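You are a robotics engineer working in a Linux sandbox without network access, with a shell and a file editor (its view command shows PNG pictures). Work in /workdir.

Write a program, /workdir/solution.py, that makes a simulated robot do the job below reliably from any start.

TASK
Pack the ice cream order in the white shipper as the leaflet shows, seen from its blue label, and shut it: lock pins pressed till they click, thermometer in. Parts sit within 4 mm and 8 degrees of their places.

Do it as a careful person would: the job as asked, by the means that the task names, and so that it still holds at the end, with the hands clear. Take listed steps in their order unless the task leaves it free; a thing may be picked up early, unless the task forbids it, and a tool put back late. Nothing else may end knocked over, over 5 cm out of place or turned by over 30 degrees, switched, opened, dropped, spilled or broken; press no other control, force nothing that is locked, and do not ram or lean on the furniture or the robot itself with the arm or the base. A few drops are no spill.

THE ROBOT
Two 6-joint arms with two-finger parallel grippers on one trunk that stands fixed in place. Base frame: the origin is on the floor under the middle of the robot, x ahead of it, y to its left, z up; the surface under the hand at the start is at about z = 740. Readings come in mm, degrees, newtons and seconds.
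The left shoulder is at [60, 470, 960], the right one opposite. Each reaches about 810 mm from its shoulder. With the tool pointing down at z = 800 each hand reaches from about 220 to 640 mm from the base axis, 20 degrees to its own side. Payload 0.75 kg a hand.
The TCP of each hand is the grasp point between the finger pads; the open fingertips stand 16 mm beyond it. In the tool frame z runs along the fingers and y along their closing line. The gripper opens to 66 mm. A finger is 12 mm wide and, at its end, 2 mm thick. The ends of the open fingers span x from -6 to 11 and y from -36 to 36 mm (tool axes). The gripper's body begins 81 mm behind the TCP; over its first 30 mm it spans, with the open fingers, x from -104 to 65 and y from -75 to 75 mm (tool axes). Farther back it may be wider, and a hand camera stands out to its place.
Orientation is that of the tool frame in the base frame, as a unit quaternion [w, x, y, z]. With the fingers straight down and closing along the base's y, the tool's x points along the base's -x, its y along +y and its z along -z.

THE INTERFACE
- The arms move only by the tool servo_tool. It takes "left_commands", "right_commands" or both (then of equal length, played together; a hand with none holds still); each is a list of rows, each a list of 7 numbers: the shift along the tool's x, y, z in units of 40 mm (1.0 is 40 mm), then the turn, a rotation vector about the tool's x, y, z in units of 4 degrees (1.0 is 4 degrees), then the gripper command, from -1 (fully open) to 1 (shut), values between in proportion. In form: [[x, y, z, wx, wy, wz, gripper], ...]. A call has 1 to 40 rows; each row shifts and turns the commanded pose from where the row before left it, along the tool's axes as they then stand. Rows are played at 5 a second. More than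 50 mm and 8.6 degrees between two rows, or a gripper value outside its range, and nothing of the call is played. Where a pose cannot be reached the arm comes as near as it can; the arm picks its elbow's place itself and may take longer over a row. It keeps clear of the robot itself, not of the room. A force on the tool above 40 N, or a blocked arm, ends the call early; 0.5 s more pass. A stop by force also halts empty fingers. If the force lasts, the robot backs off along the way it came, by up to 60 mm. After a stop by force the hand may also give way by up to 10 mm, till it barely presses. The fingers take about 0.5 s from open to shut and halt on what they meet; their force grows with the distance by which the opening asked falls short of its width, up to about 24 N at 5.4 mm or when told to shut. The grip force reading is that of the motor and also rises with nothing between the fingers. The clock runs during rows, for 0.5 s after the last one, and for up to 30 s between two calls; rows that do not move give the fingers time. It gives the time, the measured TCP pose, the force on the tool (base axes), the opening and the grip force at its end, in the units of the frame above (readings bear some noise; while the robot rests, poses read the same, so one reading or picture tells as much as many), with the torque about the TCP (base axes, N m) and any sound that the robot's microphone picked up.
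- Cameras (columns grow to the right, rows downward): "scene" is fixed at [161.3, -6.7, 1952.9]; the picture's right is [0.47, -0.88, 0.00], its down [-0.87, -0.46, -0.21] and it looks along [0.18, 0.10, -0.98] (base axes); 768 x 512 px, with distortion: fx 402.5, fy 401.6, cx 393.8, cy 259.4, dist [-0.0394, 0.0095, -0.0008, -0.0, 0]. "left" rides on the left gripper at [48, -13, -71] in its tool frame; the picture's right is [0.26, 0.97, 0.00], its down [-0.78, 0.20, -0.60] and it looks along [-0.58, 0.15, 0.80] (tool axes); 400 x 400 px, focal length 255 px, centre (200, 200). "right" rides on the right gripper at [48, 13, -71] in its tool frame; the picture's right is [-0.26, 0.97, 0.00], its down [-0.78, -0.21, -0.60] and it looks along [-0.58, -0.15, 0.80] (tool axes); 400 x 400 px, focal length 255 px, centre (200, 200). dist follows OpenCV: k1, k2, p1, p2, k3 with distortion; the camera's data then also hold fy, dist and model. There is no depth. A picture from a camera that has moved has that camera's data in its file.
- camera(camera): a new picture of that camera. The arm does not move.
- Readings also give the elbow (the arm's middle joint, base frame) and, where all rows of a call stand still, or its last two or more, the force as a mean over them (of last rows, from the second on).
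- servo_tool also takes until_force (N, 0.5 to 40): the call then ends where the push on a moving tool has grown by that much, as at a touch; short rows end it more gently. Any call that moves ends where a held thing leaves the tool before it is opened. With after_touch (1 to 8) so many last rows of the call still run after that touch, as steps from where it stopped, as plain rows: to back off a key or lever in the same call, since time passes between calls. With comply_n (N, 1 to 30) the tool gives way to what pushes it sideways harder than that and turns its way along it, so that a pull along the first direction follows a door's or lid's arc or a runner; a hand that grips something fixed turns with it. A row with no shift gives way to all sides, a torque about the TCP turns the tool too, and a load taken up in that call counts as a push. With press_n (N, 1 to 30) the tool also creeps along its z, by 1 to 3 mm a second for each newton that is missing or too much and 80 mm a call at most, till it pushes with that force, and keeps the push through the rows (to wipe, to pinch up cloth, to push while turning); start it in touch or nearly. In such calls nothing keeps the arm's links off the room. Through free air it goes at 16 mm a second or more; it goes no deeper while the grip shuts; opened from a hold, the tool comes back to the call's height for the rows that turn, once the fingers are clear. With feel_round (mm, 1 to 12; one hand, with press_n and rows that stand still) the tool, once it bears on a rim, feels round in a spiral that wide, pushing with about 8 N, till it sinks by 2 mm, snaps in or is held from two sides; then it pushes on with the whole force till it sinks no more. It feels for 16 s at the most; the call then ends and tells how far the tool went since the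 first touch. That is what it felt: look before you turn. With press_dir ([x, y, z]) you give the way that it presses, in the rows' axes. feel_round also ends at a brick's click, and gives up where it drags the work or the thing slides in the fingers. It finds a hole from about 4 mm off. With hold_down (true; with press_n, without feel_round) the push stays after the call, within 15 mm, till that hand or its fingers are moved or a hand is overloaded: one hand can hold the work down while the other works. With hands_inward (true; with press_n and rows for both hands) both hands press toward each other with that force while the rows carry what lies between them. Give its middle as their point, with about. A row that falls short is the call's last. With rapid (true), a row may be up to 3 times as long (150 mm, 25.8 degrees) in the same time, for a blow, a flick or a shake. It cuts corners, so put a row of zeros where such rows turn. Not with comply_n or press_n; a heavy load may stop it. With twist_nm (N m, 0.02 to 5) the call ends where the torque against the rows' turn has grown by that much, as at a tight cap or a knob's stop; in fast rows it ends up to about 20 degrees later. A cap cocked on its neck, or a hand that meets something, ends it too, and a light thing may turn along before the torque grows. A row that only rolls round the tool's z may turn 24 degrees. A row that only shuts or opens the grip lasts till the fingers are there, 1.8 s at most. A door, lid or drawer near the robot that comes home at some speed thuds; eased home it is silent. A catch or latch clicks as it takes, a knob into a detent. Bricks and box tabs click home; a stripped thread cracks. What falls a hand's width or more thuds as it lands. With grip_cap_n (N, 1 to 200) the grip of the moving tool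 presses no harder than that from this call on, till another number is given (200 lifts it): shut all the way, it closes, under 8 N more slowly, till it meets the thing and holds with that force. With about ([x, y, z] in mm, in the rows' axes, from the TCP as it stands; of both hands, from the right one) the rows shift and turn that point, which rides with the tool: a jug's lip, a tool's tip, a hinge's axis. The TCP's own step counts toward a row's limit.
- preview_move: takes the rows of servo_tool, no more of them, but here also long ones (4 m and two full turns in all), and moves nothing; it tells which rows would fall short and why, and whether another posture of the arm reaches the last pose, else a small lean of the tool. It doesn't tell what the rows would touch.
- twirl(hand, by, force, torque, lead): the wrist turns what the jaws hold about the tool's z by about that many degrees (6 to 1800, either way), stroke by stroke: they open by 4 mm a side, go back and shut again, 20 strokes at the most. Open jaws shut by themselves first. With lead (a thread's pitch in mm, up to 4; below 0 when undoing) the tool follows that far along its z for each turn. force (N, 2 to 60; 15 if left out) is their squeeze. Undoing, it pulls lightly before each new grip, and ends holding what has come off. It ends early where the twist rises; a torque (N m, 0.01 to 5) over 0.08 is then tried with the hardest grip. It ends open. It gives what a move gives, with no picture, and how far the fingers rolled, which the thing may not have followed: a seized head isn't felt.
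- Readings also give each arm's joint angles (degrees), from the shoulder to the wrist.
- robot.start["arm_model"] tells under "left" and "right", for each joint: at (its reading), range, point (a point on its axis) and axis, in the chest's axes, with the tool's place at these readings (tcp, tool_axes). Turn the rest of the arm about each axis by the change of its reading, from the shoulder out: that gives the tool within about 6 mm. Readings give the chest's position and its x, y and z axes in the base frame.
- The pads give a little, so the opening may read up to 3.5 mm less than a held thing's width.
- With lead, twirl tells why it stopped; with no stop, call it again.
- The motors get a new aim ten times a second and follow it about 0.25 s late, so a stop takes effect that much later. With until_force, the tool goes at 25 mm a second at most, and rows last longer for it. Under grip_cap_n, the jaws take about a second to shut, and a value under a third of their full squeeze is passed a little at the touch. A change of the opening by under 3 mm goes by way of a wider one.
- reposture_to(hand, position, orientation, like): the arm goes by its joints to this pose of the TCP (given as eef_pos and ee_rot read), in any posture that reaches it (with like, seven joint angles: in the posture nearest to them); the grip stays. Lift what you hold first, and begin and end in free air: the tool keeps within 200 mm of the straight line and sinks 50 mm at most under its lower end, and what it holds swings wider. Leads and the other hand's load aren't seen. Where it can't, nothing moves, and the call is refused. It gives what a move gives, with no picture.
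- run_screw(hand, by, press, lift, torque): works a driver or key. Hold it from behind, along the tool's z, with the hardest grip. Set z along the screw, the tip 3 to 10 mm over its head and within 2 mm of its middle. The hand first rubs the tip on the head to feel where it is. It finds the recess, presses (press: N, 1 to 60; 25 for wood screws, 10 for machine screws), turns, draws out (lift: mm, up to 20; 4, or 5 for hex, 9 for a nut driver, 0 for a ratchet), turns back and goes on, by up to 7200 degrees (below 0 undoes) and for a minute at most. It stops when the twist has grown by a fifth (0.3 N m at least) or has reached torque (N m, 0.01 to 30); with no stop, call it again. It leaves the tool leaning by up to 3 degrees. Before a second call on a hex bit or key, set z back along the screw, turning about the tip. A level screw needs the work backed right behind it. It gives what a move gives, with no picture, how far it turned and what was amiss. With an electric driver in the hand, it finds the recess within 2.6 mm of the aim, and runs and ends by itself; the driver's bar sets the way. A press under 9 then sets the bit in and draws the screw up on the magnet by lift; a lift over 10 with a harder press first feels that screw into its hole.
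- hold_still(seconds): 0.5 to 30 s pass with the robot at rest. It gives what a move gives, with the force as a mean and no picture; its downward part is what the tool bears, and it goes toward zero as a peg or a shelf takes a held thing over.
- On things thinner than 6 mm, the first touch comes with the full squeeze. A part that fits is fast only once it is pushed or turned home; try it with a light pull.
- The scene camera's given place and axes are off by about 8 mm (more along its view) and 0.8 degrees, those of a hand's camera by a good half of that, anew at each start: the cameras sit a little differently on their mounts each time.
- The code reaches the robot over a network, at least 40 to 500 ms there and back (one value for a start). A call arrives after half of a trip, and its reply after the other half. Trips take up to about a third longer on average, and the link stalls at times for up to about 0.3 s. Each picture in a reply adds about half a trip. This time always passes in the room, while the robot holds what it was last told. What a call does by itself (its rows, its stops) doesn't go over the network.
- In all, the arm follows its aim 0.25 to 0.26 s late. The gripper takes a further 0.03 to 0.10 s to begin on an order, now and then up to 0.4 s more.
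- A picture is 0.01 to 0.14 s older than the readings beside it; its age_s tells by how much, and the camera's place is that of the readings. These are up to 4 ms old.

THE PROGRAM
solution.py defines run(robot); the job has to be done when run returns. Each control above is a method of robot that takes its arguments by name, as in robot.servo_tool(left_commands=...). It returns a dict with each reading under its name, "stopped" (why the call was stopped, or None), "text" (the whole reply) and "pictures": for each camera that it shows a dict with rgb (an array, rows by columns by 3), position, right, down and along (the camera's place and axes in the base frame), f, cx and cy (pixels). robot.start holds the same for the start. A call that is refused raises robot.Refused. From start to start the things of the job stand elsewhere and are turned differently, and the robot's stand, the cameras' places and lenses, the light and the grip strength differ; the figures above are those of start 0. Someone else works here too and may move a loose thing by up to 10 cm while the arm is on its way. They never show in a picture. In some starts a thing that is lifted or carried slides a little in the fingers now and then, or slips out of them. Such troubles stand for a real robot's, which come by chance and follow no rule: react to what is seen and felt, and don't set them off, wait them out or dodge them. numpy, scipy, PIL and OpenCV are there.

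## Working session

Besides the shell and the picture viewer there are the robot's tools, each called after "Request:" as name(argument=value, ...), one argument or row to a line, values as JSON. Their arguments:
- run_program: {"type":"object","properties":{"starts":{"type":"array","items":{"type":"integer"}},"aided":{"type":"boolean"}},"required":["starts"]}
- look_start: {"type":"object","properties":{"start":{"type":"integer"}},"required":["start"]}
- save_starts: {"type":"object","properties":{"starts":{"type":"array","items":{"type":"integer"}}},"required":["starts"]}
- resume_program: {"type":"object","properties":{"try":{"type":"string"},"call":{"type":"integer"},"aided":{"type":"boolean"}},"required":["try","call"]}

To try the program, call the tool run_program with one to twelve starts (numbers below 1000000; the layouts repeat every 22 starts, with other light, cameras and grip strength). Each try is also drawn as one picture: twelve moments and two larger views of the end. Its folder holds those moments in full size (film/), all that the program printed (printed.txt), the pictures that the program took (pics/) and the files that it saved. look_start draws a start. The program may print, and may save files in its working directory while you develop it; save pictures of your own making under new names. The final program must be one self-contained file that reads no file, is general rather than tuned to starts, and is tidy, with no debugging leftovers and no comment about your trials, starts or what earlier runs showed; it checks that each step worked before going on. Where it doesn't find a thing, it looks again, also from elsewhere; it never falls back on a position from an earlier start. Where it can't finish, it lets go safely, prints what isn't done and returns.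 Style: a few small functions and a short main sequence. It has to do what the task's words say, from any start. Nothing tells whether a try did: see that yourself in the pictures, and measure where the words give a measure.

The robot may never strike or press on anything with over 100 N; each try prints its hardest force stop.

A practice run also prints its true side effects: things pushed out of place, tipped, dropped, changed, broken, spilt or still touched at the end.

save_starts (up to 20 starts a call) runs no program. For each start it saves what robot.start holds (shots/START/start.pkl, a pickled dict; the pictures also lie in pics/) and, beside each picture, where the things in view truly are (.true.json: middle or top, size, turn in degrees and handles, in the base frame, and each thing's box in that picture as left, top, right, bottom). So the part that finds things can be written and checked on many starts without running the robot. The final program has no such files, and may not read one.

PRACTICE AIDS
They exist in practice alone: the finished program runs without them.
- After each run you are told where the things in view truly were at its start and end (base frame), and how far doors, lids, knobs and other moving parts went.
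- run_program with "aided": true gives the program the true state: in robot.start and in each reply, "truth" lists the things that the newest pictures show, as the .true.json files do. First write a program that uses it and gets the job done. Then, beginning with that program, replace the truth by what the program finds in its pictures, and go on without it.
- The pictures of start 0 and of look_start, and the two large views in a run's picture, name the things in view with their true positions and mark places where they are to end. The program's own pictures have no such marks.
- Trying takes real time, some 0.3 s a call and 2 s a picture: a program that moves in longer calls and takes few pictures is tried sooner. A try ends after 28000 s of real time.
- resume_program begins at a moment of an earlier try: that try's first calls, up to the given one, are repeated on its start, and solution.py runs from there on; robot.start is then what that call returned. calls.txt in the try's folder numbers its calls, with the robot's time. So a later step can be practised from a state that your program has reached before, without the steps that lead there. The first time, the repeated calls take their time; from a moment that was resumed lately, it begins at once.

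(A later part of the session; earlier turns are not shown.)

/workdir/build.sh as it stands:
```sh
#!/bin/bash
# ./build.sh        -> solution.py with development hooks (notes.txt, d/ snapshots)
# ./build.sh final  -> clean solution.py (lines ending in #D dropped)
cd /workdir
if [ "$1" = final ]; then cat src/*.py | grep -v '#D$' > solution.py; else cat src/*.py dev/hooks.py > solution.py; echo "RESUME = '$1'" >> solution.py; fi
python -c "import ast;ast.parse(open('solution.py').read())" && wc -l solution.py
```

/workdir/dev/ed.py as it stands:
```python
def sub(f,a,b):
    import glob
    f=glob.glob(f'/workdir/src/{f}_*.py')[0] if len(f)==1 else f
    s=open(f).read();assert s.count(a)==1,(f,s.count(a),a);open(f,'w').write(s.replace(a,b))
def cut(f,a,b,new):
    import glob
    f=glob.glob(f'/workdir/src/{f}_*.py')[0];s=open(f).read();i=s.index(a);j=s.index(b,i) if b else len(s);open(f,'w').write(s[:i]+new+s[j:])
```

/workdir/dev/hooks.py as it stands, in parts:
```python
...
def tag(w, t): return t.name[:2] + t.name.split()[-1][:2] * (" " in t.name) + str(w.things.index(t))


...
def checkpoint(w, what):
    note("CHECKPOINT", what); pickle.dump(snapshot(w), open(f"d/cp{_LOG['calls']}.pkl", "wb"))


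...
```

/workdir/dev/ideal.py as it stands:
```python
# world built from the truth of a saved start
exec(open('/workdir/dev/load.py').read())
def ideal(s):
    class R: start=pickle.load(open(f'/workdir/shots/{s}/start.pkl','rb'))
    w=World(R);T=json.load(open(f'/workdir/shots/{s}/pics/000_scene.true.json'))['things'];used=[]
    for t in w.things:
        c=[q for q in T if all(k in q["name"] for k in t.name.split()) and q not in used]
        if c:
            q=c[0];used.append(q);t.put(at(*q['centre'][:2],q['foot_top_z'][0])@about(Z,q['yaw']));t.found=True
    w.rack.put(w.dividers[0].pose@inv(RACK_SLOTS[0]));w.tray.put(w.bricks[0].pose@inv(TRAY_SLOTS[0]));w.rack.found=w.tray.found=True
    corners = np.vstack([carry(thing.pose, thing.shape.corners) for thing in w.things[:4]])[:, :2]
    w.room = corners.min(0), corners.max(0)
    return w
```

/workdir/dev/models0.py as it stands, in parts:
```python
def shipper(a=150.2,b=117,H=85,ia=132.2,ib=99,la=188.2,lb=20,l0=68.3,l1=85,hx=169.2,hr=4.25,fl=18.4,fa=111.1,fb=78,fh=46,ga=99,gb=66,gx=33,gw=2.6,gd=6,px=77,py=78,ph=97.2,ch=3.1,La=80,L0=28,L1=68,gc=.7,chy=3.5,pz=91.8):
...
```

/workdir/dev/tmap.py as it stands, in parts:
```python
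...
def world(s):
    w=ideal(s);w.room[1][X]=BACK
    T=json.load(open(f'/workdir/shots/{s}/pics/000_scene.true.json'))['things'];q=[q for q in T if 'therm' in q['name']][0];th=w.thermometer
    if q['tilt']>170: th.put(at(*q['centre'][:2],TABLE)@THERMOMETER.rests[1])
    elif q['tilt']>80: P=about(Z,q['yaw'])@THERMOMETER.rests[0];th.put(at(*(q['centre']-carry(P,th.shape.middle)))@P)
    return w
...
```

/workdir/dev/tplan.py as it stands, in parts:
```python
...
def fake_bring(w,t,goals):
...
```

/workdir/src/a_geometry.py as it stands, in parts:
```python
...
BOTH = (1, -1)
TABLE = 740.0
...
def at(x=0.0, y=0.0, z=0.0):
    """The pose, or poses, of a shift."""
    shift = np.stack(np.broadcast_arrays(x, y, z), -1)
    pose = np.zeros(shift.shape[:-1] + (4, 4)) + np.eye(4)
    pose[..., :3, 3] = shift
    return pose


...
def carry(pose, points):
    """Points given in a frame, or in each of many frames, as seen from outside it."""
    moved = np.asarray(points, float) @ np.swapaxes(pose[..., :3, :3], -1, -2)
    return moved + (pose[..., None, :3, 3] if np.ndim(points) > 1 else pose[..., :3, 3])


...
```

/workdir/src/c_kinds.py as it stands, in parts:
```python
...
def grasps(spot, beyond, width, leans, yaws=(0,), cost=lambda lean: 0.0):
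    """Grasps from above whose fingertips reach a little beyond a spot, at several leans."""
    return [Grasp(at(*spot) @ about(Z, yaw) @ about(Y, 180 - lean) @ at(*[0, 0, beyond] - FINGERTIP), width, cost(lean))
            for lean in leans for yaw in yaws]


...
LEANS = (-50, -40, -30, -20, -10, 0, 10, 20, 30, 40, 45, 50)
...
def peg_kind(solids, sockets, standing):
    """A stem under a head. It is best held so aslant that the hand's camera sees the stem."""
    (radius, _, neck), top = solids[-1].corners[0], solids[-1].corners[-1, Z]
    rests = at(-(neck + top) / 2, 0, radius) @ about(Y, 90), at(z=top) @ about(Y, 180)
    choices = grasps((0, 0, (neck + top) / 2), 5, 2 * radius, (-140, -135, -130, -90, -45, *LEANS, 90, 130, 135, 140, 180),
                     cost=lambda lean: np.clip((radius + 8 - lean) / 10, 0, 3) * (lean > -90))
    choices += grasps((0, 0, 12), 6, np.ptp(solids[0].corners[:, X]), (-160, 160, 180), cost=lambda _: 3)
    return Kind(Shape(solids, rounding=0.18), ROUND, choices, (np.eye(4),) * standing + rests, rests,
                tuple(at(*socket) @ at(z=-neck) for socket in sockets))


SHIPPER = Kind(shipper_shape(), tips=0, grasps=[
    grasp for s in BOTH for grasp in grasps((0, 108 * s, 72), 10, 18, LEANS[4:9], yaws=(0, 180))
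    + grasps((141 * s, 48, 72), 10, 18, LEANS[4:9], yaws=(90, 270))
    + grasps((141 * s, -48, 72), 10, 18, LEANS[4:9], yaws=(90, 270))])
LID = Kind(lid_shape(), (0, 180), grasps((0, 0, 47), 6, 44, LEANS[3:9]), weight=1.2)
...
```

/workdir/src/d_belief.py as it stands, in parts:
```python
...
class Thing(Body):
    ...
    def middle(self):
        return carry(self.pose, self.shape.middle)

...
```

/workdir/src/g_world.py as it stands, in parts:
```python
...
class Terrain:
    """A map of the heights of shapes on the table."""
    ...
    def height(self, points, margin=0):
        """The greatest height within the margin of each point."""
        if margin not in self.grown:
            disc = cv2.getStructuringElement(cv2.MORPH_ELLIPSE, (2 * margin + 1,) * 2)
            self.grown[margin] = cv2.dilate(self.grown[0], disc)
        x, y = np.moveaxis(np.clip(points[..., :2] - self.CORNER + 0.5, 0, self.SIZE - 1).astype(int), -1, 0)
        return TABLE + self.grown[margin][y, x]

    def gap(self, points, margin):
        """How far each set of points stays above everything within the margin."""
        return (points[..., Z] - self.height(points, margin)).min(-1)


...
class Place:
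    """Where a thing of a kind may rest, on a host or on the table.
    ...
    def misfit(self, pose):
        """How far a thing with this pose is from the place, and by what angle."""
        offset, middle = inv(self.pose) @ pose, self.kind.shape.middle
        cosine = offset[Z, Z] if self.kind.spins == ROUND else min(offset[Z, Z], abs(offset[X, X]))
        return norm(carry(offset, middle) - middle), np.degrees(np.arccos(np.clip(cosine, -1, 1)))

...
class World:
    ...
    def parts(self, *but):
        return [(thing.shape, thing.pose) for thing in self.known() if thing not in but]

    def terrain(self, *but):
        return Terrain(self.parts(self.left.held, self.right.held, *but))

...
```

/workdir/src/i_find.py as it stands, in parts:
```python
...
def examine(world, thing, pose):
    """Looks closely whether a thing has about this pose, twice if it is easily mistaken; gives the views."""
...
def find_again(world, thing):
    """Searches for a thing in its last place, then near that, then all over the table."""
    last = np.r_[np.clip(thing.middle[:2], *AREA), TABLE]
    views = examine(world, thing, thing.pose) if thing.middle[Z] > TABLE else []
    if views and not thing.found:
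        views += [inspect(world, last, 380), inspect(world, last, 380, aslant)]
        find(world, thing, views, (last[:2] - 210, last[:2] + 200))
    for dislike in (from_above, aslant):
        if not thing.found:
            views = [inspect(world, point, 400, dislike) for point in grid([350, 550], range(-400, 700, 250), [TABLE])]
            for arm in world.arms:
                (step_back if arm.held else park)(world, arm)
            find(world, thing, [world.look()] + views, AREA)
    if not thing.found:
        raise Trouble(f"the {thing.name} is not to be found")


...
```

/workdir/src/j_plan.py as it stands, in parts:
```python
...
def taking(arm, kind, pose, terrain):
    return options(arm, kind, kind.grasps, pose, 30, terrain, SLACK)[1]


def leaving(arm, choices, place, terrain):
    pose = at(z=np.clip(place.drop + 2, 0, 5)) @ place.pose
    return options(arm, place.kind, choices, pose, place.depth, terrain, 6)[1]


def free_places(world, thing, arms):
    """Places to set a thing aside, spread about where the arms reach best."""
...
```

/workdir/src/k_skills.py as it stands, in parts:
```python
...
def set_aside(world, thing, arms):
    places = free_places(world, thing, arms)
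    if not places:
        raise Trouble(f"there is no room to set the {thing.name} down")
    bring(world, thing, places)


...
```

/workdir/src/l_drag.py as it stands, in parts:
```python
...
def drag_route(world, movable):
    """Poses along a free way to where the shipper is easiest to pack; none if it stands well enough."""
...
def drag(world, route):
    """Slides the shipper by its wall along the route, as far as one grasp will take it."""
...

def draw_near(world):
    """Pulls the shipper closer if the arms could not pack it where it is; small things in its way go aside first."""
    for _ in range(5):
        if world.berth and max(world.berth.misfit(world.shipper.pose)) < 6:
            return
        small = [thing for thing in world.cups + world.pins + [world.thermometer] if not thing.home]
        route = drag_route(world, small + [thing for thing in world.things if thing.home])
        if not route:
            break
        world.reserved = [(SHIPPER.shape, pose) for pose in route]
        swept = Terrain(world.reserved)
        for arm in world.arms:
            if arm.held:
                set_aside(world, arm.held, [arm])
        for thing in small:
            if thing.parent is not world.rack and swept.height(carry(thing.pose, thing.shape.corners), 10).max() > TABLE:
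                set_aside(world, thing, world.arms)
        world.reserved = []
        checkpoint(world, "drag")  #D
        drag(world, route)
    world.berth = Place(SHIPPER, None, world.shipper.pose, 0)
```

```bash
cd /workdir && cat dev/ed.py dev/tplan.py dev/sum.sh && python - <<'E'
import sys; sys.path.insert(0,'dev')
from ed import *
sub('i','''    views = examine(world, thing, thing.pose) if thing.middle[Z] > TABLE else []
''','''    fall = max(world.terrain(thing).gap(carry(thing.pose, thing.shape.corners), 0), 0)
    views = examine(world, thing, at(z=-fall) @ thing.pose) if thing.middle[Z] > TABLE else []
''')
E
./build.sh
```

```text
def sub(f,a,b):
    import glob
    f=glob.glob(f'/workdir/src/{f}_*.py')[0] if len(f)==1 else f
    s=open(f).read();assert s.count(a)==1,(f,s.count(a),a);open(f,'w').write(s.replace(a,b))
def cut(f,a,b,new):
    import glob
    f=glob.glob(f'/workdir/src/{f}_*.py')[0];s=open(f).read();i=s.index(a);j=s.index(b,i) if b else len(s);open(f,'w').write(s[:i]+new+s[j:])
# plans the whole job on ideal worlds
exec(open('/workdir/dev/ideal.py').read())
def note(*a): pass
def fake_bring(w,t,goals):
    out=''
    for k in range(5):
        try: arm,g,stops=plan(w,t,goals)
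        except Trouble as e: return out+'FAIL'
        c0=taking(arm,t.kind,t.pose,w.terrain(t)).min()
        t.put(arm.pose@inv(g.pose),arm);arm.held,arm.grasp=t,g
        try: p,spin=cheapest_stop(w,arm,stops)
        except Trouble: arm.held=None;t.put(goals[0].pose);return out+'FAIL2'
        c=leaving(arm,[g],p,w.terrain()).min();arm.held=None;t.put(p.pose@spin,p.host)
        out+='%s%d/%d'%(arm.name[0].upper(),c0,c)+('(%d,%s)'%(np.degrees(np.arctan2(g.pose[Z,X]*-1,-g.pose[Z,Z])),'H' if p.host else round(p.pose[Z,Z])))*(t.kind is THERMOMETER)
        if p in goals: return out
    return out+'LOOP'
for s in map(int,sys.argv[1:] or range(22)):
    t0=time.time();w=ideal(s);w.room[1][X]=BACK;print(s,end=' ')
    T=json.load(open(f'/workdir/shots/{s}/pics/000_scene.true.json'))['things'];q=[q for q in T if 'therm' in q['name']][0];th=w.thermometer
    if q['tilt']>170: th.put(at(*q['centre'][:2],TABLE)@THERMOMETER.rests[1])
    elif q['tilt']>80: P=about(Z,q['yaw'])@THERMOMETER.rests[0];th.put(at(*(q['centre']-carry(P,th.shape.middle)))@P)
    for p,k in zip(w.pins,PIN.sockets):
        if not p.found: p.put(w.rack.pose@k);p.found=True
    while w.open_seats():
        seats=next(filter(None,map(w.open_seats,w.steps)))
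        if not w.berth:
            for k in range(3):
                small=[t for t in w.cups+w.pins+[th] if t.found];r=drag_route(w,small)
                if r:
                    w.reserved=[(SHIPPER.shape,p) for p in r];sw=Terrain(w.reserved)
                    for t in small:
                        if sw.height(carry(t.pose,t.shape.corners),10).max()>TABLE: print('aside',tag(w,t),fake_bring(w,t,free_places(w,t,w.arms)),end=' ')
                    w.reserved=[];w.shipper.put(r[-1]);print('drag',spot_of(r[-1]).round(),end=' ')
                else: break
            w.berth=1
        sp=[t for t in w.things if any(t.kind is seat.kind for seat in seats) and not t.home]
        for t in sorted(sp,key=lambda t:abs(t.middle-w.shipper.middle)[Y]):
            G=[k for k in seats if k.kind is t.kind]
            if not t.found: break
            o=fake_bring(w,t,G);print(tag(w,t)[:2],o,end=' ')
            if o!='FAIL': break
        t.home=min(G,key=lambda k:k.misfit(t.pose));t.put(t.home.pose,t.home.host)
    print('%ds'%(time.time()-t0),flush=True)
#!/bin/bash
for r in /workdir/runs/$1_*; do echo "== $(basename $r) verdicts $(grep -c VERDICT $r/notes.txt) $(grep END $r/notes.txt)"; grep -E "MISHAP|STOCK|found in hand" $r/notes.txt | sed -E 's/  */ /g; s/^\[([0-9]+) [0-9]+s\]/\1/; s/; the commanded.*//; s/did not get there \(stopped in row//' | cut -c1-110 | head -${2:-10}; done
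2101 solution.py
```

```bash
cd /workdir && cat dev/hooks.py dev/ideal.py | head -220
```

```text
# ---- development hooks
import pickle, time, os, traceback
np.set_printoptions(precision=2, suppress=True, linewidth=190)
MOVES = []
_LOG = {"t": 0, "calls": 0, "pic": 0, "t0": time.time(), "file": None}


def note(*a):
    a = [round(float(v), 2) if isinstance(v, (float, np.floating)) else v for v in a]
    print(f"[{_LOG['calls']} {_LOG['t']:.0f}s]", *a, file=_LOG["file"], flush=True)


def _bodies(w): return w.things + [w.scene, w.left.camera, w.right.camera, w.left, w.right]


def snapshot(w):
    B = _bodies(w); ix = lambda b: None if b is None else B.index(b)
    return dict(mean=w.belief.mean.copy(), cov=w.belief.cov.copy(), room=w.room, berth=w.berth and w.berth.local, clicked=[t.clicked for t in w.things], misses=[t.misses for t in w.things],
                things=[(t.base, ix(t.parent), t.found, t.home and w.seats.index(t.home)) for t in w.things], scene=w.scene.base,
                arms=[dict(bias=a.bias.copy(), friction=a.friction.copy(), command=a.command, opening=a.opening, angles=a.angles, width=a.width,
                           held=ix(a.held), grasp=a.grasp and vars(a.grasp)) for a in w.arms])


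def restore(w, s):
    B = _bodies(w); w.belief.mean, w.belief.cov, w.room, w.scene.base = s["mean"].copy(), s["cov"].copy(), s["room"], s["scene"]
    w.berth = None if s.get("berth") is None else Place(SHIPPER, None, s["berth"], 0)
    for t, c in zip(w.things, s.get("clicked", [])): t.clicked = c
    for t, c in zip(w.things, s.get("misses", [])): t.misses = c
    for t, (base, p, f, h) in zip(w.things, s["things"]):
        t.base, t.parent, t.found = base, None if p is None else B[p], f
        t.home = None if h is None else w.seats[h]
    for a, d in zip(w.arms, s["arms"]):
        vars(a).update(d); a.held = None if d["held"] is None else B[d["held"]]; a.grasp = d["grasp"] and Grasp(d["grasp"]["pose"], d["grasp"]["width"])


class Logged:
    def __init__(s, robot):
        s.robot, s.start, s.Refused, s.world, s.truth = robot, robot.start, robot.Refused, None, robot.start.get("truth")
        os.makedirs("d", exist_ok=True); _LOG["file"] = open("notes.txt", "w")
        if RESUME: s.start = pickle.load(open(f"/workdir/runs/{RESUME.split(':')[0]}/d/start.pkl", "rb"))
        pickle.dump(dict(s.start), open("d/start.pkl", "wb"))

    def __getattr__(s, name):
        def call(**kw):
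            _LOG["calls"] += 1
            r = getattr(s.robot, name)(**kw); _LOG["t"] = r.get("time", _LOG["t"]); s.truth = r.get("truth") or s.truth
            if name == "camera":
                _LOG["pic"] = _LOG["calls"]
                pickle.dump(dict(cam=kw["camera"], pic=r["pictures"][kw["camera"]], state=snapshot(s.world), truth=s.truth), open(f"d/{_LOG['calls']}.pkl", "wb"))
            elif name != "preview_move":
                odd = {k: v for k, v in r.items() if not k.startswith(("left_", "right_", "chest", "left j", "right j")) and k not in ("text", "time", "pictures", "truth", "stops so far", "stopped") and v is not None}
                if odd: note("REPLY", name, odd)
            return r
        return call


def tag(w, t): return t.name[:2] + t.name.split()[-1][:2] * (" " in t.name) + str(w.things.index(t))


def seen(w, view):
    note("look", "L" if view.camera is w.left.camera else "R" if view.camera is w.right.camera else "S",
         " ".join(f"{tag(w, t)}:{s * 100:.0f}{'!' * bool(s < MATCH)}" for t, s in view.shares.items() if s is not None))
    s = snapshot(w); s["cov"] = s["cov"][:1, :1]
    pickle.dump(s, open(f"d/{_LOG['pic']}.after.pkl", "wb")); view.number = _LOG["pic"]


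def checkpoint(w, what):
    note("CHECKPOINT", what); pickle.dump(snapshot(w), open(f"d/cp{_LOG['calls']}.pkl", "wb"))


def keep_views(w, views): pickle.dump([(getattr(v, "number", None), v.pose) for v in views], open("d/views.pkl", "wb")); checkpoint(w, "views")


def report(w):
    for t in w.things:
        c = [q for q in w.robot.truth or [] if all(k in q["name"] for k in t.name.split())]
        if c and t.found:
            q = min(c, key=lambda q: norm(q["centre"] - t.middle))
            note("truth", tag(w, t), t.middle - q["centre"], (to_step(t.pose)[5] - q["yaw"] + 90) % 180 - 90)


def finish(w):
    pickle.dump(MOVES, open("d/moves.pkl", "wb")); note("END real", round(time.time() - _LOG["t0"]), "cpu", round(time.process_time()))


def resume(robot, w):
    robot.world = w
    if RESUME:
        run, n = RESUME.split(":"); restore(w, pickle.load(open(f"/workdir/runs/{run}/d/cp{n}.pkl", "rb"))); _LOG["calls"] = int(n)


def verdict(w, t, seat):
    T = w.robot.truth or []; S = [q for q in T if "insulated" in q["name"]]; c = [q for q in T if all(k in q["name"] for k in t.name.split())]
    if S and c:
        P = at(*S[0]["centre"][:2], 740) @ about(Z, S[0]["yaw"]); m = carry(P @ inv(w.shipper.pose) @ seat.pose, t.shape.middle); q = min(c, key=lambda q: norm(q["centre"] - m))
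        note("VERDICT", t.name, P[:3, :3].T @ (q["centre"] - m), "tilt", q["tilt"])
    else: note("VERDICT", t.name)
# world built from the truth of a saved start
exec(open('/workdir/dev/load.py').read())
def ideal(s):
    class R: start=pickle.load(open(f'/workdir/shots/{s}/start.pkl','rb'))
    w=World(R);T=json.load(open(f'/workdir/shots/{s}/pics/000_scene.true.json'))['things'];used=[]
    for t in w.things:
        c=[q for q in T if all(k in q["name"] for k in t.name.split()) and q not in used]
        if c:
            q=c[0];used.append(q);t.put(at(*q['centre'][:2],q['foot_top_z'][0])@about(Z,q['yaw']));t.found=True
    w.rack.put(w.dividers[0].pose@inv(RACK_SLOTS[0]));w.tray.put(w.bricks[0].pose@inv(TRAY_SLOTS[0]));w.rack.found=w.tray.found=True
    corners = np.vstack([carry(thing.pose, thing.shape.corners) for thing in w.things[:4]])[:, :2]
    w.room = corners.min(0), corners.max(0)
    return w
```

```bash
cd /workdir && (timeout 550 python dev/tplan.py 1 16 0 18 4 5 6 > tmp/p1.txt 2>&1 & timeout 550 python dev/tplan.py 11 12 14 15 17 19 20 > tmp/p2.txt 2>&1; wait); cat tmp/p1.txt tmp/p2.txt | cut -c1-520 | head -30
```

```text
1 drag [573. 227. -84.] lo L0/0 sh L0/0 sh L0/0 ch L0/1 pi L0/1 st R0/0L0/1 st R0/0L0/1 ch R0/0L0/1 pi R0/0L0/1 ic R2/2L0/0 ic R1/1L0/0 ic R0/0L0/1 ic R0/0L2/4 li L0/0 lo L0/0 lo R0/6 th L0/0(90,0)L0/2(50,H) 34s
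16 drag [521.  89. -85.] lo L0/0 sh L0/0 sh L0/1 ch FAIL pi R0/2 ch R0/0L2/2L0/0 st R0/0L2/2L0/0 ch R0/0L2/2L0/1 st R0/0L2/2L0/1 pi R0/0L2/2L0/1 ic R0/1 ic R0/1 ic R0/0L4/3 ic R0/0L4/2 li L0/0 lo L0/0 lo R0/1 th L1/2(-135,0)L0/2(50,H) 43s
0 drag [519. 187. -91.] lo L0/0 sh L0/0 sh L0/0 ch L0/1 pi L0/1 st R0/0L0/0 ch R0/0L0/1 pi R0/0L0/1 st R0/0L0/1 ic R0/0L1/0 ic R0/0L1/1 ic R0/0L1/1 ic R0/0L1/2 li L0/0 lo L0/0 lo R0/1 th L0/0(20,H) 22s
18 drag [569. 274. -84.] lo L0/0 sh L0/0 sh L0/0 ch L0/1 pi L0/1 st L0/1 st R0/0L0/1 pi R0/0L0/1 ch R0/0L0/1 ic R2/2L0/0 ic R1/1L0/0 ic R0/0L0/1 ic R0/0L1/3 li L0/0 lo L0/0 lo L0/3 th L0/0(20,H) 16s
4 aside th19 L1/0(-180,-1) drag [568. 273.  96.] lo L0/0 sh L0/0 sh L0/0 pi L0/0 st L0/1 pi R0/0L0/1 ch R0/0L0/1 st R0/0L0/1 ch R0/0L0/1 ic R2/2L0/0 ic R1/1L0/0 ic R0/0L0/1 ic R0/0L1/3 li L0/0 lo L0/0 lo L0/2 th L0/1(-130,0)L0/2(50,H) 23s
5 drag [575. 218. -83.] lo L0/0 sh L0/0 sh L0/0 pi L0/1 st L0/1 pi R0/0L0/2 st R0/0L0/1 ch R0/0L0/1 ch R0/0L0/1 ic R2/2L0/0 ic R1/1L0/1 ic R0/0L0/2 ic R0/0L2/4 li L0/0 lo L0/0 lo R0/5 th L1/0(-180,-1)L0/1(-130,0)L0/2(50,H) 19s
6 aside th19 L1/0(-180,-1) drag [571. 350. -83.] lo L0/0 sh L0/0 sh L0/0 ch L0/0 pi L0/0 pi L0/1 st L1/1 ch L0/1 st R0/0L0/0 ic L1/1 ic L4/2 ic R2/2L0/0 ic R1/0L0/3 li L0/0 lo L0/0 lo L0/1 th L1/2(-135,0)L0/2(50,H) 15s
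11 aside th19 L3/0(90,0) drag [568. 276. -85.] lo L0/0 sh L0/0 sh L0/0 ch L0/1 pi L0/1 st L0/1 st R0/0L0/1 ch R0/0L0/1 pi R0/0L0/1 ic R2/2L0/0 ic R1/1L0/0 ic R0/0L0/1 ic R0/0L1/3 li L0/0 lo L0/0 lo L0/2 th L2/2(130,0)L0/2(50,H) 28s
12 aside th19 L0/0(-180,-1) drag [571. 414. -80.] lo L0/0 sh L0/0 sh L0/0 pi L0/0 st L0/0 pi L0/1 st L1/1 ch L0/1 ch R0/0L0/0 ic L1/1 ic L4/2 ic R2/2L0/0 ic R1/0L0/3 li L0/0 lo L0/0 lo L0/1 th L1/1(-130,0)L0/2(50,H) 31s
14 drag [569. 284. -83.] lo L0/0 sh L0/0 sh L0/0 pi L0/0 pi R0/0L0/1 st L0/1 ch R0/0L0/0 ch R0/0L0/0 st R0/0L0/0 ic R2/2L0/0 ic R1/1L1/0 ic R0/0L1/0 ic R0/0L1/3 li L0/0 lo L0/0 lo L0/2 th L3/0(90,0)L0/2(50,H) 32s
15 aside th19 L9/0(-89,0) drag [565. 306. -84.] lo L0/0 sh L0/0 sh L0/0 ch L0/1 pi L0/0 st L0/1 pi R0/0L0/1 ch R0/0L0/1 st R0/0L0/1 ic R2/2L0/0 ic R1/1L0/1 ic R0/0L0/1 ic R0/0L1/2 li L0/0 lo L0/0 lo L0/2 th FAIL 21s
17 lo L0/0 sh L0/0 sh L0/0 ch L0/0 pi L0/0 st L0/0 st R0/0L0/0 ch R0/0L0/0 pi R0/0L0/0 ic L2/1 ic R1/1L0/0 ic R0/0L0/0 ic R0/0L0/1 li L0/0 lo L0/0 lo L0/1 th L1/1(-130,0)L0/2(50,H) 14s
19 drag [570. 260. -85.] lo L0/0 sh L0/0 sh L0/0 ch L0/1 pi L0/1 st L1/1 st R0/0L0/1 ch R0/0L0/1 pi R0/0L0/1 ic R2/2L0/0 ic R1/1L0/0 ic R0/0L0/1 ic R0/0L1/3 li L0/0 lo L0/0 lo L0/3 th L0/2(45,H) 17s
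20 drag [566. 304. -84.] lo L0/0 sh L0/0 sh L0/0 ch L0/1 pi L0/1 ch R0/0L0/1 st R0/0L0/1 pi R0/0L0/1 st R0/0L0/1 ic R2/2L0/0 ic R1/1L0/1 ic R0/0L0/1 ic R0/0L1/2 li L0/0 lo L0/0 lo L0/2 th L0/0(-89,0)L0/2(50,H) 22s
```

```bash
cd /workdir && cat dev/tmap.py | head -30; sed -e 's/out+=.%s%d\/%d.%(arm.name/print("   at",t.name,to_step(t.pose).round(),t.middle.round()) if t.kind is THERMOMETER else 0;&/' dev/tplan.py > tmp/tp.py; timeout 500 python tmp/tp.py 15 15 15 | cut -c1-520 | head -30
```

```text
exec(open('/workdir/dev/ideal.py').read())
def topview(w,places=(),s=.45):
    h=w.terrain().grown[0];im=cv2.applyColorMap(np.clip(h.astype(int)*2+(h>0)*40,0,255).astype(np.uint8),cv2.COLORMAP_JET)
    for p in places: cv2.circle(im,tuple((p.pose[:2,3]-Terrain.CORNER).astype(int)),5,(255,255,255),-1)
    for y in (470,-470):
        for r in (600,700): cv2.circle(im,(60-100,y+900),r,(255,255,255),1)
    cv2.rectangle(im,tuple((w.room[0]-Terrain.CORNER).astype(int)),tuple((w.room[1]-Terrain.CORNER).astype(int)),(0,255,255),1)
    im=im[380:1780,100:700].transpose(1,0,2)[::-1,::-1]
    return cv2.resize(im.copy(),None,fx=s,fy=s,interpolation=cv2.INTER_AREA)
def world(s):
    w=ideal(s);w.room[1][X]=BACK
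    T=json.load(open(f'/workdir/shots/{s}/pics/000_scene.true.json'))['things'];q=[q for q in T if 'therm' in q['name']][0];th=w.thermometer
    if q['tilt']>170: th.put(at(*q['centre'][:2],TABLE)@THERMOMETER.rests[1])
    elif q['tilt']>80: P=about(Z,q['yaw'])@THERMOMETER.rests[0];th.put(at(*(q['centre']-carry(P,th.shape.middle)))@P)
    return w
if __name__=='__main__':
    ims=[];S=sys.argv[1:]
    for s in S:
        w=world(int(s));ims.append(topview(w,free_places(w,w.cups[0],w.arms)))
    mont(ims,2,'tmp/a.png',1,S)
15    at thermometer [ 418.  440.  759. -110.  -30.  110.] [389. 440. 759.]
aside th19 L9/0(-89,0) drag [566. 304. -84.] lo L0/0 sh L0/0 sh L0/0 ch L0/1 pi L0/0 st L0/1 pi R0/0L0/1 ch R0/0L0/1 st R0/0L0/1 ic R2/2L0/0 ic R1/1L0/1 ic R0/0L0/1 ic R0/0L1/2 li L0/0 lo L0/0 lo L0/2 th FAIL 21s
15    at thermometer [ 418.  440.  759. -110.  -30.  110.] [389. 440. 759.]
aside th19 L9/0(-89,0) drag [566. 304. -83.] lo L0/0 sh L0/0 sh L0/0 ch L0/1 pi L0/0 st L0/1 pi R0/0L0/1 ch R0/0L0/1 st R0/0L0/1 ic R2/2L0/0 ic R1/1L0/1 ic R0/0L0/1 ic R0/0L1/2 li L0/0 lo L0/0 lo L0/2 th FAIL 21s
15    at thermometer [ 418.  440.  759. -110.  -30.  110.] [389. 440. 759.]
aside th19 L9/0(-89,0) drag [565. 305. -85.] lo L0/0 sh L0/0 sh L0/0 ch L0/1 pi L0/0 st L0/1 pi R0/0L0/1 ch R0/0L0/1 st R0/0L0/1 ic R2/2L0/0 ic R1/1L0/1 ic R0/0L0/1 ic R0/0L1/2 li L0/0 lo L0/0 lo L0/2 th FAIL 22s
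```

```bash
cd /workdir && python - <<'E'
import sys; sys.path.insert(0,'dev')
from ed import *
sub('j','''def leaving(arm, choices, place, terrain):''','''def handy(world, kind, pose, terrain):
    """Whether an arm could take a thing from a pose without much trouble."""
    return any(taking(arm, kind, pose, terrain).min() < 6 for arm in world.arms)


def leaving(arm, choices, place, terrain):''')
sub('k','''    places = free_places(world, thing, arms)
    if not places:''','''    terrain = Terrain(world.parts(thing) + world.reserved)
    places = [place for place in free_places(world, thing, arms) if handy(world, thing.kind, place.pose, terrain)]
    if not places:''')
cut('l','def draw_near(world):',None,'''def small_things(world):
    return [thing for thing in world.cups + world.pins + [world.thermometer] if not thing.home]


def make_room(world, route):
    """Sets aside the small things that the shipper would sweep away, or that its lid would put out of reach."""
    lid = LID.shape, route[-1] @ at(z=85)
    world.reserved = [(SHIPPER.shape, pose) for pose in route] + [lid]
    swept, shut = Terrain(world.reserved), Terrain([lid])
    for thing in sorted(small_things(world), key=lambda thing: thing.parent not in world.arms):
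        hit = thing.parent is not world.rack and swept.height(carry(thing.pose, thing.shape.corners), 10).max() > TABLE
        if thing.parent in world.arms or hit or thing not in world.cups and not handy(world, thing.kind, thing.pose, shut):
            set_aside(world, thing, world.arms)
    world.reserved = []


def draw_near(world):
    """Pulls the shipper closer if the arms could not pack it where it is."""
    for _ in range(5):
        if world.berth and max(world.berth.misfit(world.shipper.pose)) < 6:
            return
        route = drag_route(world, small_things(world) + [thing for thing in world.things if thing.home])
        if not route:
            break
        make_room(world, route)
        checkpoint(world, "drag")  #D
        drag(world, route)
    world.berth = Place(SHIPPER, None, world.shipper.pose, 0)


''')
sub('z','''    draw_near(world)
''','''    draw_near(world)
    if seats[0].kind is LID and not world.lid.parent:
        make_room(world, [world.shipper.pose])
''')
sub('c','''    choices = grasps((0, 0, (neck + top) / 2), 5, 2 * radius, (-140, -135, -130, -90, -45, *LEANS, 90, 130, 135, 140, 180),
                     cost=lambda lean: np.clip((radius + 8 - lean) / 10, 0, 3) * (lean > -90))''','''    leans = [-45, *LEANS, 180] + [lean * s for lean in (70, 90, 110, 130, 135, 140) for s in BOTH]
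    choices = grasps((0, 0, (neck + top) / 2), 5, 2 * radius, leans,
                     cost=lambda lean: np.clip((radius + 8 - lean) / 10, 0, 3) * (lean > -60))''')
E
cat src/l_drag.py | sed -n 95,135p
```

```text
def small_things(world):
    return [thing for thing in world.cups + world.pins + [world.thermometer] if not thing.home]


def make_room(world, route):
    """Sets aside the small things that the shipper would sweep away, or that its lid would put out of reach."""
    lid = LID.shape, route[-1] @ at(z=85)
    world.reserved = [(SHIPPER.shape, pose) for pose in route] + [lid]
    swept, shut = Terrain(world.reserved), Terrain([lid])
    for thing in sorted(small_things(world), key=lambda thing: thing.parent not in world.arms):
        hit = thing.parent is not world.rack and swept.height(carry(thing.pose, thing.shape.corners), 10).max() > TABLE
        if thing.parent in world.arms or hit or thing not in world.cups and not handy(world, thing.kind, thing.pose, shut):
            set_aside(world, thing, world.arms)
    world.reserved = []


def draw_near(world):
    """Pulls the shipper closer if the arms could not pack it where it is."""
    for _ in range(5):
        if world.berth and max(world.berth.misfit(world.shipper.pose)) < 6:
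            return
        route = drag_route(world, small_things(world) + [thing for thing in world.things if thing.home])
        if not route:
            break
        make_room(world, route)
        checkpoint(world, "drag")  #D
        drag(world, route)
    world.berth = Place(SHIPPER, None, world.shipper.pose, 0)
```

```bash
cd /workdir && python - <<'E'
import sys; sys.path.insert(0,'dev')
from ed import *
sub('l','''    for thing in sorted(small_things(world), key=lambda thing: thing.parent not in world.arms):
        hit = thing.parent is not world.rack and swept.height(carry(thing.pose, thing.shape.corners), 10).max() > TABLE
        if thing.parent in world.arms or hit or thing not in world.cups and not handy(world, thing.kind, thing.pose, shut):
''','''    for arm in world.arms:
        if arm.held:
            set_aside(world, arm.held, [arm])
    for thing in small_things(world):
        hit = thing.parent is not world.rack and swept.height(carry(thing.pose, thing.shape.corners), 10).max() > TABLE
        if hit or thing not in world.cups and not handy(world, thing.kind, thing.pose, shut):
''')
sub('dev/tplan.py','''w.reserved=[(SHIPPER.shape,p) for p in r];sw=Terrain(w.reserved)''','''w.reserved=[(SHIPPER.shape,p) for p in r]+[(LID.shape,r[-1]@at(z=85))];sw=Terrain(w.reserved);shut=Terrain(w.reserved[-1:])''')
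sub('dev/tplan.py','''.max()>TABLE: print('aside',tag(w,t),fake_bring(w,t,free_places(w,t,w.arms)),end=' ')''','''.max()>TABLE or t not in w.cups and not handy(w,t.kind,t.pose,shut):
                            ter=Terrain(w.parts(t)+w.reserved);print('aside',tag(w,t),fake_bring(w,t,[p for p in free_places(w,t,w.arms) if handy(w,t.kind,p.pose,ter)]),end=' ')''')
E
./build.sh; (timeout 550 python dev/tplan.py 1 16 0 18 4 5 6 2 3 7 8 > tmp/p1.txt 2>&1 & timeout 550 python dev/tplan.py 11 12 14 15 17 19 20 9 10 13 21 > tmp/p2.txt 2>&1; wait); cat tmp/p1.txt tmp/p2.txt | sed -E 's/ lo L0.*li L/ ... li L/' | cut -c1-320 | head -30; grep -c FAIL tmp/p1.txt tmp/p2.txt
```

```text
2120 solution.py
1 drag [573. 227. -84.] ... li L0/0 lo L0/0 lo R0/6 th L0/0(90,0)L0/2(50,H) 26s
16 drag [521.  89. -85.] ... li L0/0 lo L0/0 lo R0/1 th L1/2(-135,0)L0/2(50,H) 27s
0 drag [519. 187. -91.] ... li L0/0 lo L0/0 lo R0/1 th L0/0(20,H) 19s
18 drag [569. 274. -84.] ... li L0/0 lo L0/0 lo L0/3 th L0/0(20,H) 16s
4 aside th19 L1/0(-180,-1) drag [568. 273.  96.] ... li L0/0 lo L0/0 lo L0/2 th L0/1(-130,0)L0/2(50,H) 24s
5 drag [575. 218. -83.] ... li L0/0 lo L0/0 lo R0/5 th L1/0(-180,-1)L0/1(-130,0)L0/2(50,H) 19s
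6 aside th19 L1/0(-180,-1) drag [571. 350. -83.] ... li L0/0 lo L0/0 lo L0/1 th L1/2(-135,0)L0/2(50,H) 16s
2 drag [523. 235. -82.] ... li L0/0 lo L0/0 lo L0/1 th L1/0(20,H) 18s
3 drag [523. 238. -81.] ... li L0/0 lo L0/0 lo L0/1 th L1/0(20,H) 31s
7 ... li L0/0 lo L0/0 lo L0/1 th L1/0(20,H) 17s
8 drag [569. 272. -84.] ... li L0/0 lo L0/0 lo L0/2 th L0/0(20,H) 26s
11 aside th19 L3/0(90,0) drag [568. 276. -85.] ... li L0/0 lo L0/0 lo L0/2 th L1/0(-110,0)L0/2(50,H) 22s
12 aside th19 L0/0(-180,-1) drag [571. 414. -80.] ... li L0/0 lo L0/0 lo L0/1 th L1/1(-130,0)L0/2(50,H) 18s
14 drag [569. 284. -83.] ... li L0/0 lo L0/0 lo L0/2 th L0/0(70,0)L0/2(50,H) 21s
15 aside th19 L6/0(70,0) drag [565. 306. -84.] ... li L0/0 lo L0/0 lo L0/2 th L4/0(110,0)L0/2(50,H) 23s
17 ... li L0/0 lo L0/0 lo L0/1 th L1/1(-130,0)L0/2(50,H) 14s
19 drag [570. 260. -85.] ... li L0/0 lo L0/0 lo L0/3 th L0/2(45,H) 18s
20 drag [566. 304. -84.] ... li L0/0 lo L0/0 lo L0/2 th L0/0(-89,0)L0/2(50,H) 23s
9 drag [516. 249. -85.] ... li L0/0 lo L0/0 lo L0/1 th L1/0(20,H) 17s
10 drag [520. 176. -89.] ... li L0/0 lo L0/0 lo R0/1 th L0/0(20,H) 17s
13 drag [519. 317. -85.] ... li L0/0 lo L0/0 lo L0/0 th L1/0(9,H) 25s
21 drag [518. 248. -86.] ... li L0/0 lo L0/0 lo L0/1 th L1/0(20,H) 29s
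tmp/p1.txt:1
tmp/p2.txt:0
```

```bash
cd /workdir && grep -h END runs/025_*/notes.txt runs/024_*/notes.txt | head -20; cp -r src old/src_027
```

```text
[1467 2946s] END real 2901 cpu 279
[1101 2044s] END real 1777 cpu 173
[1624 3660s] END real 3807 cpu 267
[992 1865s] END real 1562 cpu 173
[941 1696s] END real 1486 cpu 188
[1020 1866s] END real 1598 cpu 193
[1372 2760s] END real 2690 cpu 428
[1022 2264s] END real 1768 cpu 169
[911 1693s] END real 1489 cpu 180
[1007 2319s] END real 2977 cpu 261
[886 1990s] END real 2731 cpu 272
[894 2023s] END real 2757 cpu 246
[1040 2480s] END real 3041 cpu 320
[1036 2177s] END real 3261 cpu 284
```

Request:
run_program(
  starts=[45,60,46,49],
  aided=true,
)

```text
start 45: the program ran to its end; ended at 2481 s after 847 calls; force stops 0; side effects: none; picture: runs/027_start45/film.png
truly, at the start (base frame, mm): insulated shipper middle [669.0, 174.0, 788.0], turned 0.0 degrees; shipper lid middle [477.0, 559.0, 768.0], turned 172.0 degrees; slim ice brick middle [599.0, -40.0, 789.0], turned 0.0 degrees; slim ice brick middle [599.0, -90.0, 789.0], turned 0.0 degrees; slim ice brick middle [599.0, -140.0, 789.0], turned 0.0 degrees; slim ice brick middle [599.0, -190.0, 789.0], turned 0.0 degrees; strawberry ice cream cup middle [373.0, -178.0, 774.0], turned -26.0 degrees; strawberry ice cream cup middle [462.0, -146.0, 774.0], turned -175.0 degrees; chocolate ice cream cup middle [561.0, -291.0, 766.0], turned -83.0 degrees; chocolate ice cream cup middle [469.0, -40.0, 774.0], turned -90.0 degrees; pistachio ice cream cup middle [391.0, -40.0, 774.0], turned -40.0 degrees; pistachio ice cream cup middle [472.0, -315.0, 766.0], turned -87.0 degrees; long card divider middle [406.0, 240.0, 768.0], turned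 -90.0 degrees; short card divider middle [364.0, 318.0, 768.0], turned -90.0 degrees; short card divider middle [364.0, 162.0, 768.0], turned -90.0 degrees; dial thermometer middle [331.0, 297.0, 760.0], turned -90.0 degrees
truly, at the end (base frame, mm): insulated shipper middle [574.0, 219.0, 788.0], turned -84.0 degrees; shipper lid middle [477.0, 559.0, 768.0], turned 172.0 degrees; slim ice brick middle [599.0, -40.0, 789.0], turned 0.0 degrees; slim ice brick middle [599.0, -90.0, 789.0], turned 0.0 degrees; slim ice brick middle [599.0, -140.0, 789.0], turned 0.0 degrees; slim ice brick middle [599.0, -190.0, 789.0], turned 0.0 degrees; strawberry ice cream cup middle [373.0, -178.0, 774.0], turned -26.0 degrees; strawberry ice cream cup middle [462.0, -146.0, 774.0], turned -175.0 degrees; chocolate ice cream cup middle [561.0, -291.0, 766.0], turned -83.0 degrees; chocolate ice cream cup middle [469.0, -40.0, 774.0], turned -90.0 degrees; pistachio ice cream cup middle [391.0, -40.0, 774.0], turned -40.0 degrees; pistachio ice cream cup middle [472.0, -315.0, 766.0], turned -87.0 degrees; long card divider middle [575.0, 218.0, 778.0], turned -84.0 degrees; short card divider middle [579.0, 185.0, 778.0], turned 6.0 degrees; short card divider middle [571.0, 251.0, 778.0], turned 6.0 degrees; dial thermometer middle [331.0, 297.0, 760.0], turned -90.0 degrees
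Mishap: the lock pin is not to be found.
Mishap: the lock pin is not to be found.
Mishap: the lock pin is not to be found.
Mishap: the lock pin is not to be found.
Mishap: the lock pin is not to be found.
Mishap: the lock pin is not to be found.
Mishap: the lock pin is not to be found.
Mishap: the lock pin is not to be found.
Not done: lid, ice brick, ice brick, ice brick, ice brick, strawberry cup, strawberry cup, chocolate cup, chocolate cup, pistachio cup, pistachio cup, lock pin, lock pin, thermometer.

start 60: the program ran to its end; ended at 2181 s after 988 calls; force stops 0; side effects: none; picture: runs/027_start60/film.png
truly, at the start (base frame, mm): insulated shipper middle [531.0, 62.0, 788.0], turned -94.0 degrees; shipper lid middle [498.0, 476.0, 768.0], turned -83.0 degrees; slim ice brick middle [549.0, -190.0, 789.0], turned 0.0 degrees; slim ice brick middle [549.0, -240.0, 789.0], turned 0.0 degrees; slim ice brick middle [549.0, -290.0, 789.0], turned 0.0 degrees; slim ice brick middle [549.0, -340.0, 789.0], turned 0.0 degrees; strawberry ice cream cup middle [341.0, -265.0, 774.0], turned -90.0 degrees; strawberry ice cream cup middle [428.0, -452.0, 766.0], turned 123.0 degrees; chocolate ice cream cup middle [520.0, -427.0, 766.0], turned -70.0 degrees; chocolate ice cream cup middle [419.0, -190.0, 774.0], turned -90.0 degrees; pistachio ice cream cup middle [341.0, -190.0, 774.0], turned -40.0 degrees; pistachio ice cream cup middle [322.0, -463.0, 766.0], turned -97.0 degrees; long card divider middle [356.0, 90.0, 768.0], turned -90.0 degrees; short card divider middle [314.0, 168.0, 768.0], turned -90.0 degrees; short card divider middle [314.0, 12.0, 768.0], turned -90.0 degrees; dial thermometer middle [259.0, 119.0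, 769.0], turned -170.0 degrees
truly, at the end (base frame, mm): insulated shipper middle [521.0, 92.0, 788.0], turned -84.0 degrees; shipper lid middle [521.0, 93.0, 853.0], turned -84.0 degrees; dial thermometer middle [523.0, 93.0, 865.0], turned -79.0 degrees; lock pin middle [504.0, 260.0, 834.0], turned 140.0 degrees; lock pin middle [538.0, -76.0, 833.0], turned -22.0 degrees; teal t-shirt middle [461.0, -669.0, 784.0], its own corners (two of the hem, then the upper outer ends) [[473.0, -738.0, 741.0], [469.0, -528.0, 749.0], [522.0, -615.0, 741.0], [512.0, -654.0, 741.0]], the middle of its top edge [534.0, -599.0, 741.0], 14% lying open; frozen goods tray middle [466.0, -265.0, 751.0], turned -90.0 degrees; narrow tray middle [336.0, 69.0, 767.0], turned -91.0 degrees
Mishap: the strawberry cup has moved.
Mishap: something is in the left hand's way.
Mishap: something is in the left hand's way.
The order is packed and shut.

start 46: the program ran to its end; ended at 1915 s after 977 calls; force stops 0; side effects: none; picture: runs/027_start46/film.png
truly, at the start (base frame, mm): insulated shipper middle [559.0, 189.0, 788.0], turned -88.0 degrees; shipper lid middle [478.0, 560.0, 768.0], turned 166.0 degrees; slim ice brick middle [549.0, -90.0, 789.0], turned 0.0 degrees; slim ice brick middle [549.0, -140.0, 789.0], turned 0.0 degrees; slim ice brick middle [549.0, -190.0, 789.0], turned 0.0 degrees; slim ice brick middle [549.0, -240.0, 789.0], turned 0.0 degrees; strawberry ice cream cup middle [341.0, -165.0, 774.0], turned -90.0 degrees; strawberry ice cream cup middle [361.0, -381.0, 766.0], turned 23.0 degrees; chocolate ice cream cup middle [341.0, -240.0, 774.0], turned -65.0 degrees; chocolate ice cream cup middle [419.0, -90.0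, 774.0], turned -90.0 degrees; pistachio ice cream cup middle [643.0, -340.0, 766.0], turned -153.0 degrees; pistachio ice cream cup middle [419.0, -165.0, 774.0], turned -65.0 degrees; long card divider middle [356.0, 190.0, 768.0], turned -90.0 degrees; short card divider middle [314.0, 268.0, 768.0], turned -90.0 degrees; short card divider middle [314.0, 112.0, 768.0], turned -90.0 degrees; dial thermometer middle [359.0, 322.0, 778.0], turned -90.0 degrees
truly, at the end (base frame, mm): insulated shipper middle [519.0, 235.0, 788.0], turned -83.0 degrees; shipper lid middle [518.0, 234.0, 853.0], turned 97.0 degrees; dial thermometer middle [518.0, 234.0, 865.0], turned -117.0 degrees; lock pin middle [499.0, 402.0, 834.0], turned -31.0 degrees; lock pin middle [540.0, 67.0, 833.0], turned -144.0 degrees; teal t-shirt middle [462.0, -569.0, 784.0], its own corners (two of the hem, then the upper outer ends) [[473.0, -638.0, 741.0], [469.0, -428.0, 749.0], [523.0, -515.0, 741.0], [512.0, -554.0, 741.0]], the middle of its top edge [534.0, -499.0, 741.0], 14% lying open; narrow tray middle [332.0, 170.0, 767.0], turned -89.0 degrees; frozen goods tray middle [466.0, -165.0, 751.0], turned -90.0 degrees
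Mishap: the right arm did not get there (stopped in row 7 (right hand): the held thing left the tool; the commanded pose is now the measured one).
Mishap: the chocolate cup has moved.
The order is packed and shut.

start 49: the program ran to its end; ended at 2035 s after 1057 calls; force stops 0; side effects: none; picture: runs/027_start49/film.png
truly, at the start (base frame, mm): insulated shipper middle [590.0, 214.0, 788.0], turned -92.0 degrees; shipper lid middle [509.0, 544.0, 768.0], turned 0.0 degrees; slim ice brick middle [599.0, -40.0, 789.0], turned 0.0 degrees; slim ice brick middle [599.0, -90.0, 789.0], turned 0.0 degrees; slim ice brick middle [599.0, -140.0, 789.0], turned 0.0 degrees; slim ice brick middle [599.0, -190.0, 789.0], turned 0.0 degrees; strawberry ice cream cup middle [391.0, -115.0, 774.0], turned -90.0 degrees; strawberry ice cream cup middle [469.0, -190.0, 774.0], turned -115.0 degrees; chocolate ice cream cup middle [381.0, -314.0, 766.0], turned 72.0 degrees; chocolate ice cream cup middle [571.0, -293.0, 766.0], turned 65.0 degrees; pistachio ice cream cup middle [391.0, -40.0, 774.0], turned -40.0 degrees; pistachio ice cream cup middle [469.0, -115.0, 774.0], turned -65.0 degrees; long card divider middle [406.0, 240.0, 768.0], turned -90.0 degrees; short card divider middle [364.0, 318.0, 768.0], turned -90.0 degrees; short card divider middle [364.0, 162.0, 768.0], turned -90.0 degrees; dial thermometer middle [306.0, 399.0, 769.0], turned -163.0 degrees
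truly, at the end (base frame, mm): insulated shipper middle [571.0, 226.0, 788.0], turned -83.0 degrees; shipper lid middle [571.0, 226.0, 853.0], turned -84.0 degrees; dial thermometer middle [570.0, 226.0, 865.0], turned -55.0 degrees; lock pin middle [551.0, 394.0, 833.0], turned 154.0 degrees; lock pin middle [590.0, 58.0, 834.0], turned 94.0 degrees; teal t-shirt middle [511.0, -519.0, 784.0], its own corners (two of the hem, then the upper outer ends) [[523.0, -588.0, 741.0], [519.0, -378.0, 749.0], [572.0, -465.0, 741.0], [562.0, -504.0, 741.0]], the middle of its top edge [584.0, -449.0, 741.0], 14% lying open; narrow tray middle [384.0, 220.0, 767.0], turned -90.0 degrees; frozen goods tray middle [516.0, -115.0, 751.0], turned -90.0 degrees
Mishap: something is in the right hand's way.
Mishap: something is in the right hand's way.
The order is packed and shut.
```

```bash
cd /workdir && dev/sum.sh 027 | head -60
```

```text
== 027_start45 verdicts 3 [847 2481s] END real 3179 cpu 523
193 found in hand 0 [-0.65 0.13 0.03 0.21 -6.31 -0.07]
263 STOCK lock pin True 2
334 MISHAP the lock pin is not to be found
335 STOCK lock pin False 10
407 MISHAP the lock pin is not to be found
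408 STOCK lock pin False 20
479 MISHAP the lock pin is not to be found
480 STOCK lock pin False 29
551 MISHAP the lock pin is not to be found
552 STOCK lock pin False 38
== 027_start46 verdicts 17 [977 1915s] END real 2293 cpu 165
289 MISHAP the right arm  7 (right hand): the held thing left the tool
294 STOCK pistachio cup False 0
378 MISHAP the chocolate cup has moved
379 STOCK chocolate cup False 1
387 STOCK lock pin True 3
478 STOCK lock pin True 3
847 found in hand 20 [-3.57 -0.17 8.82 0.37 6.72 -0.1 ]
== 027_start49 verdicts 17 [1057 2035s] END real 2397 cpu 170
916 MISHAP something is in the right hand's way
928 MISHAP something is in the right hand's way
== 027_start60 verdicts 17 [988 2181s] END real 2485 cpu 179
274 MISHAP the strawberry cup has moved
275 STOCK strawberry cup False 2
893 MISHAP something is in the left hand's way
903 MISHAP something is in the left hand's way
```

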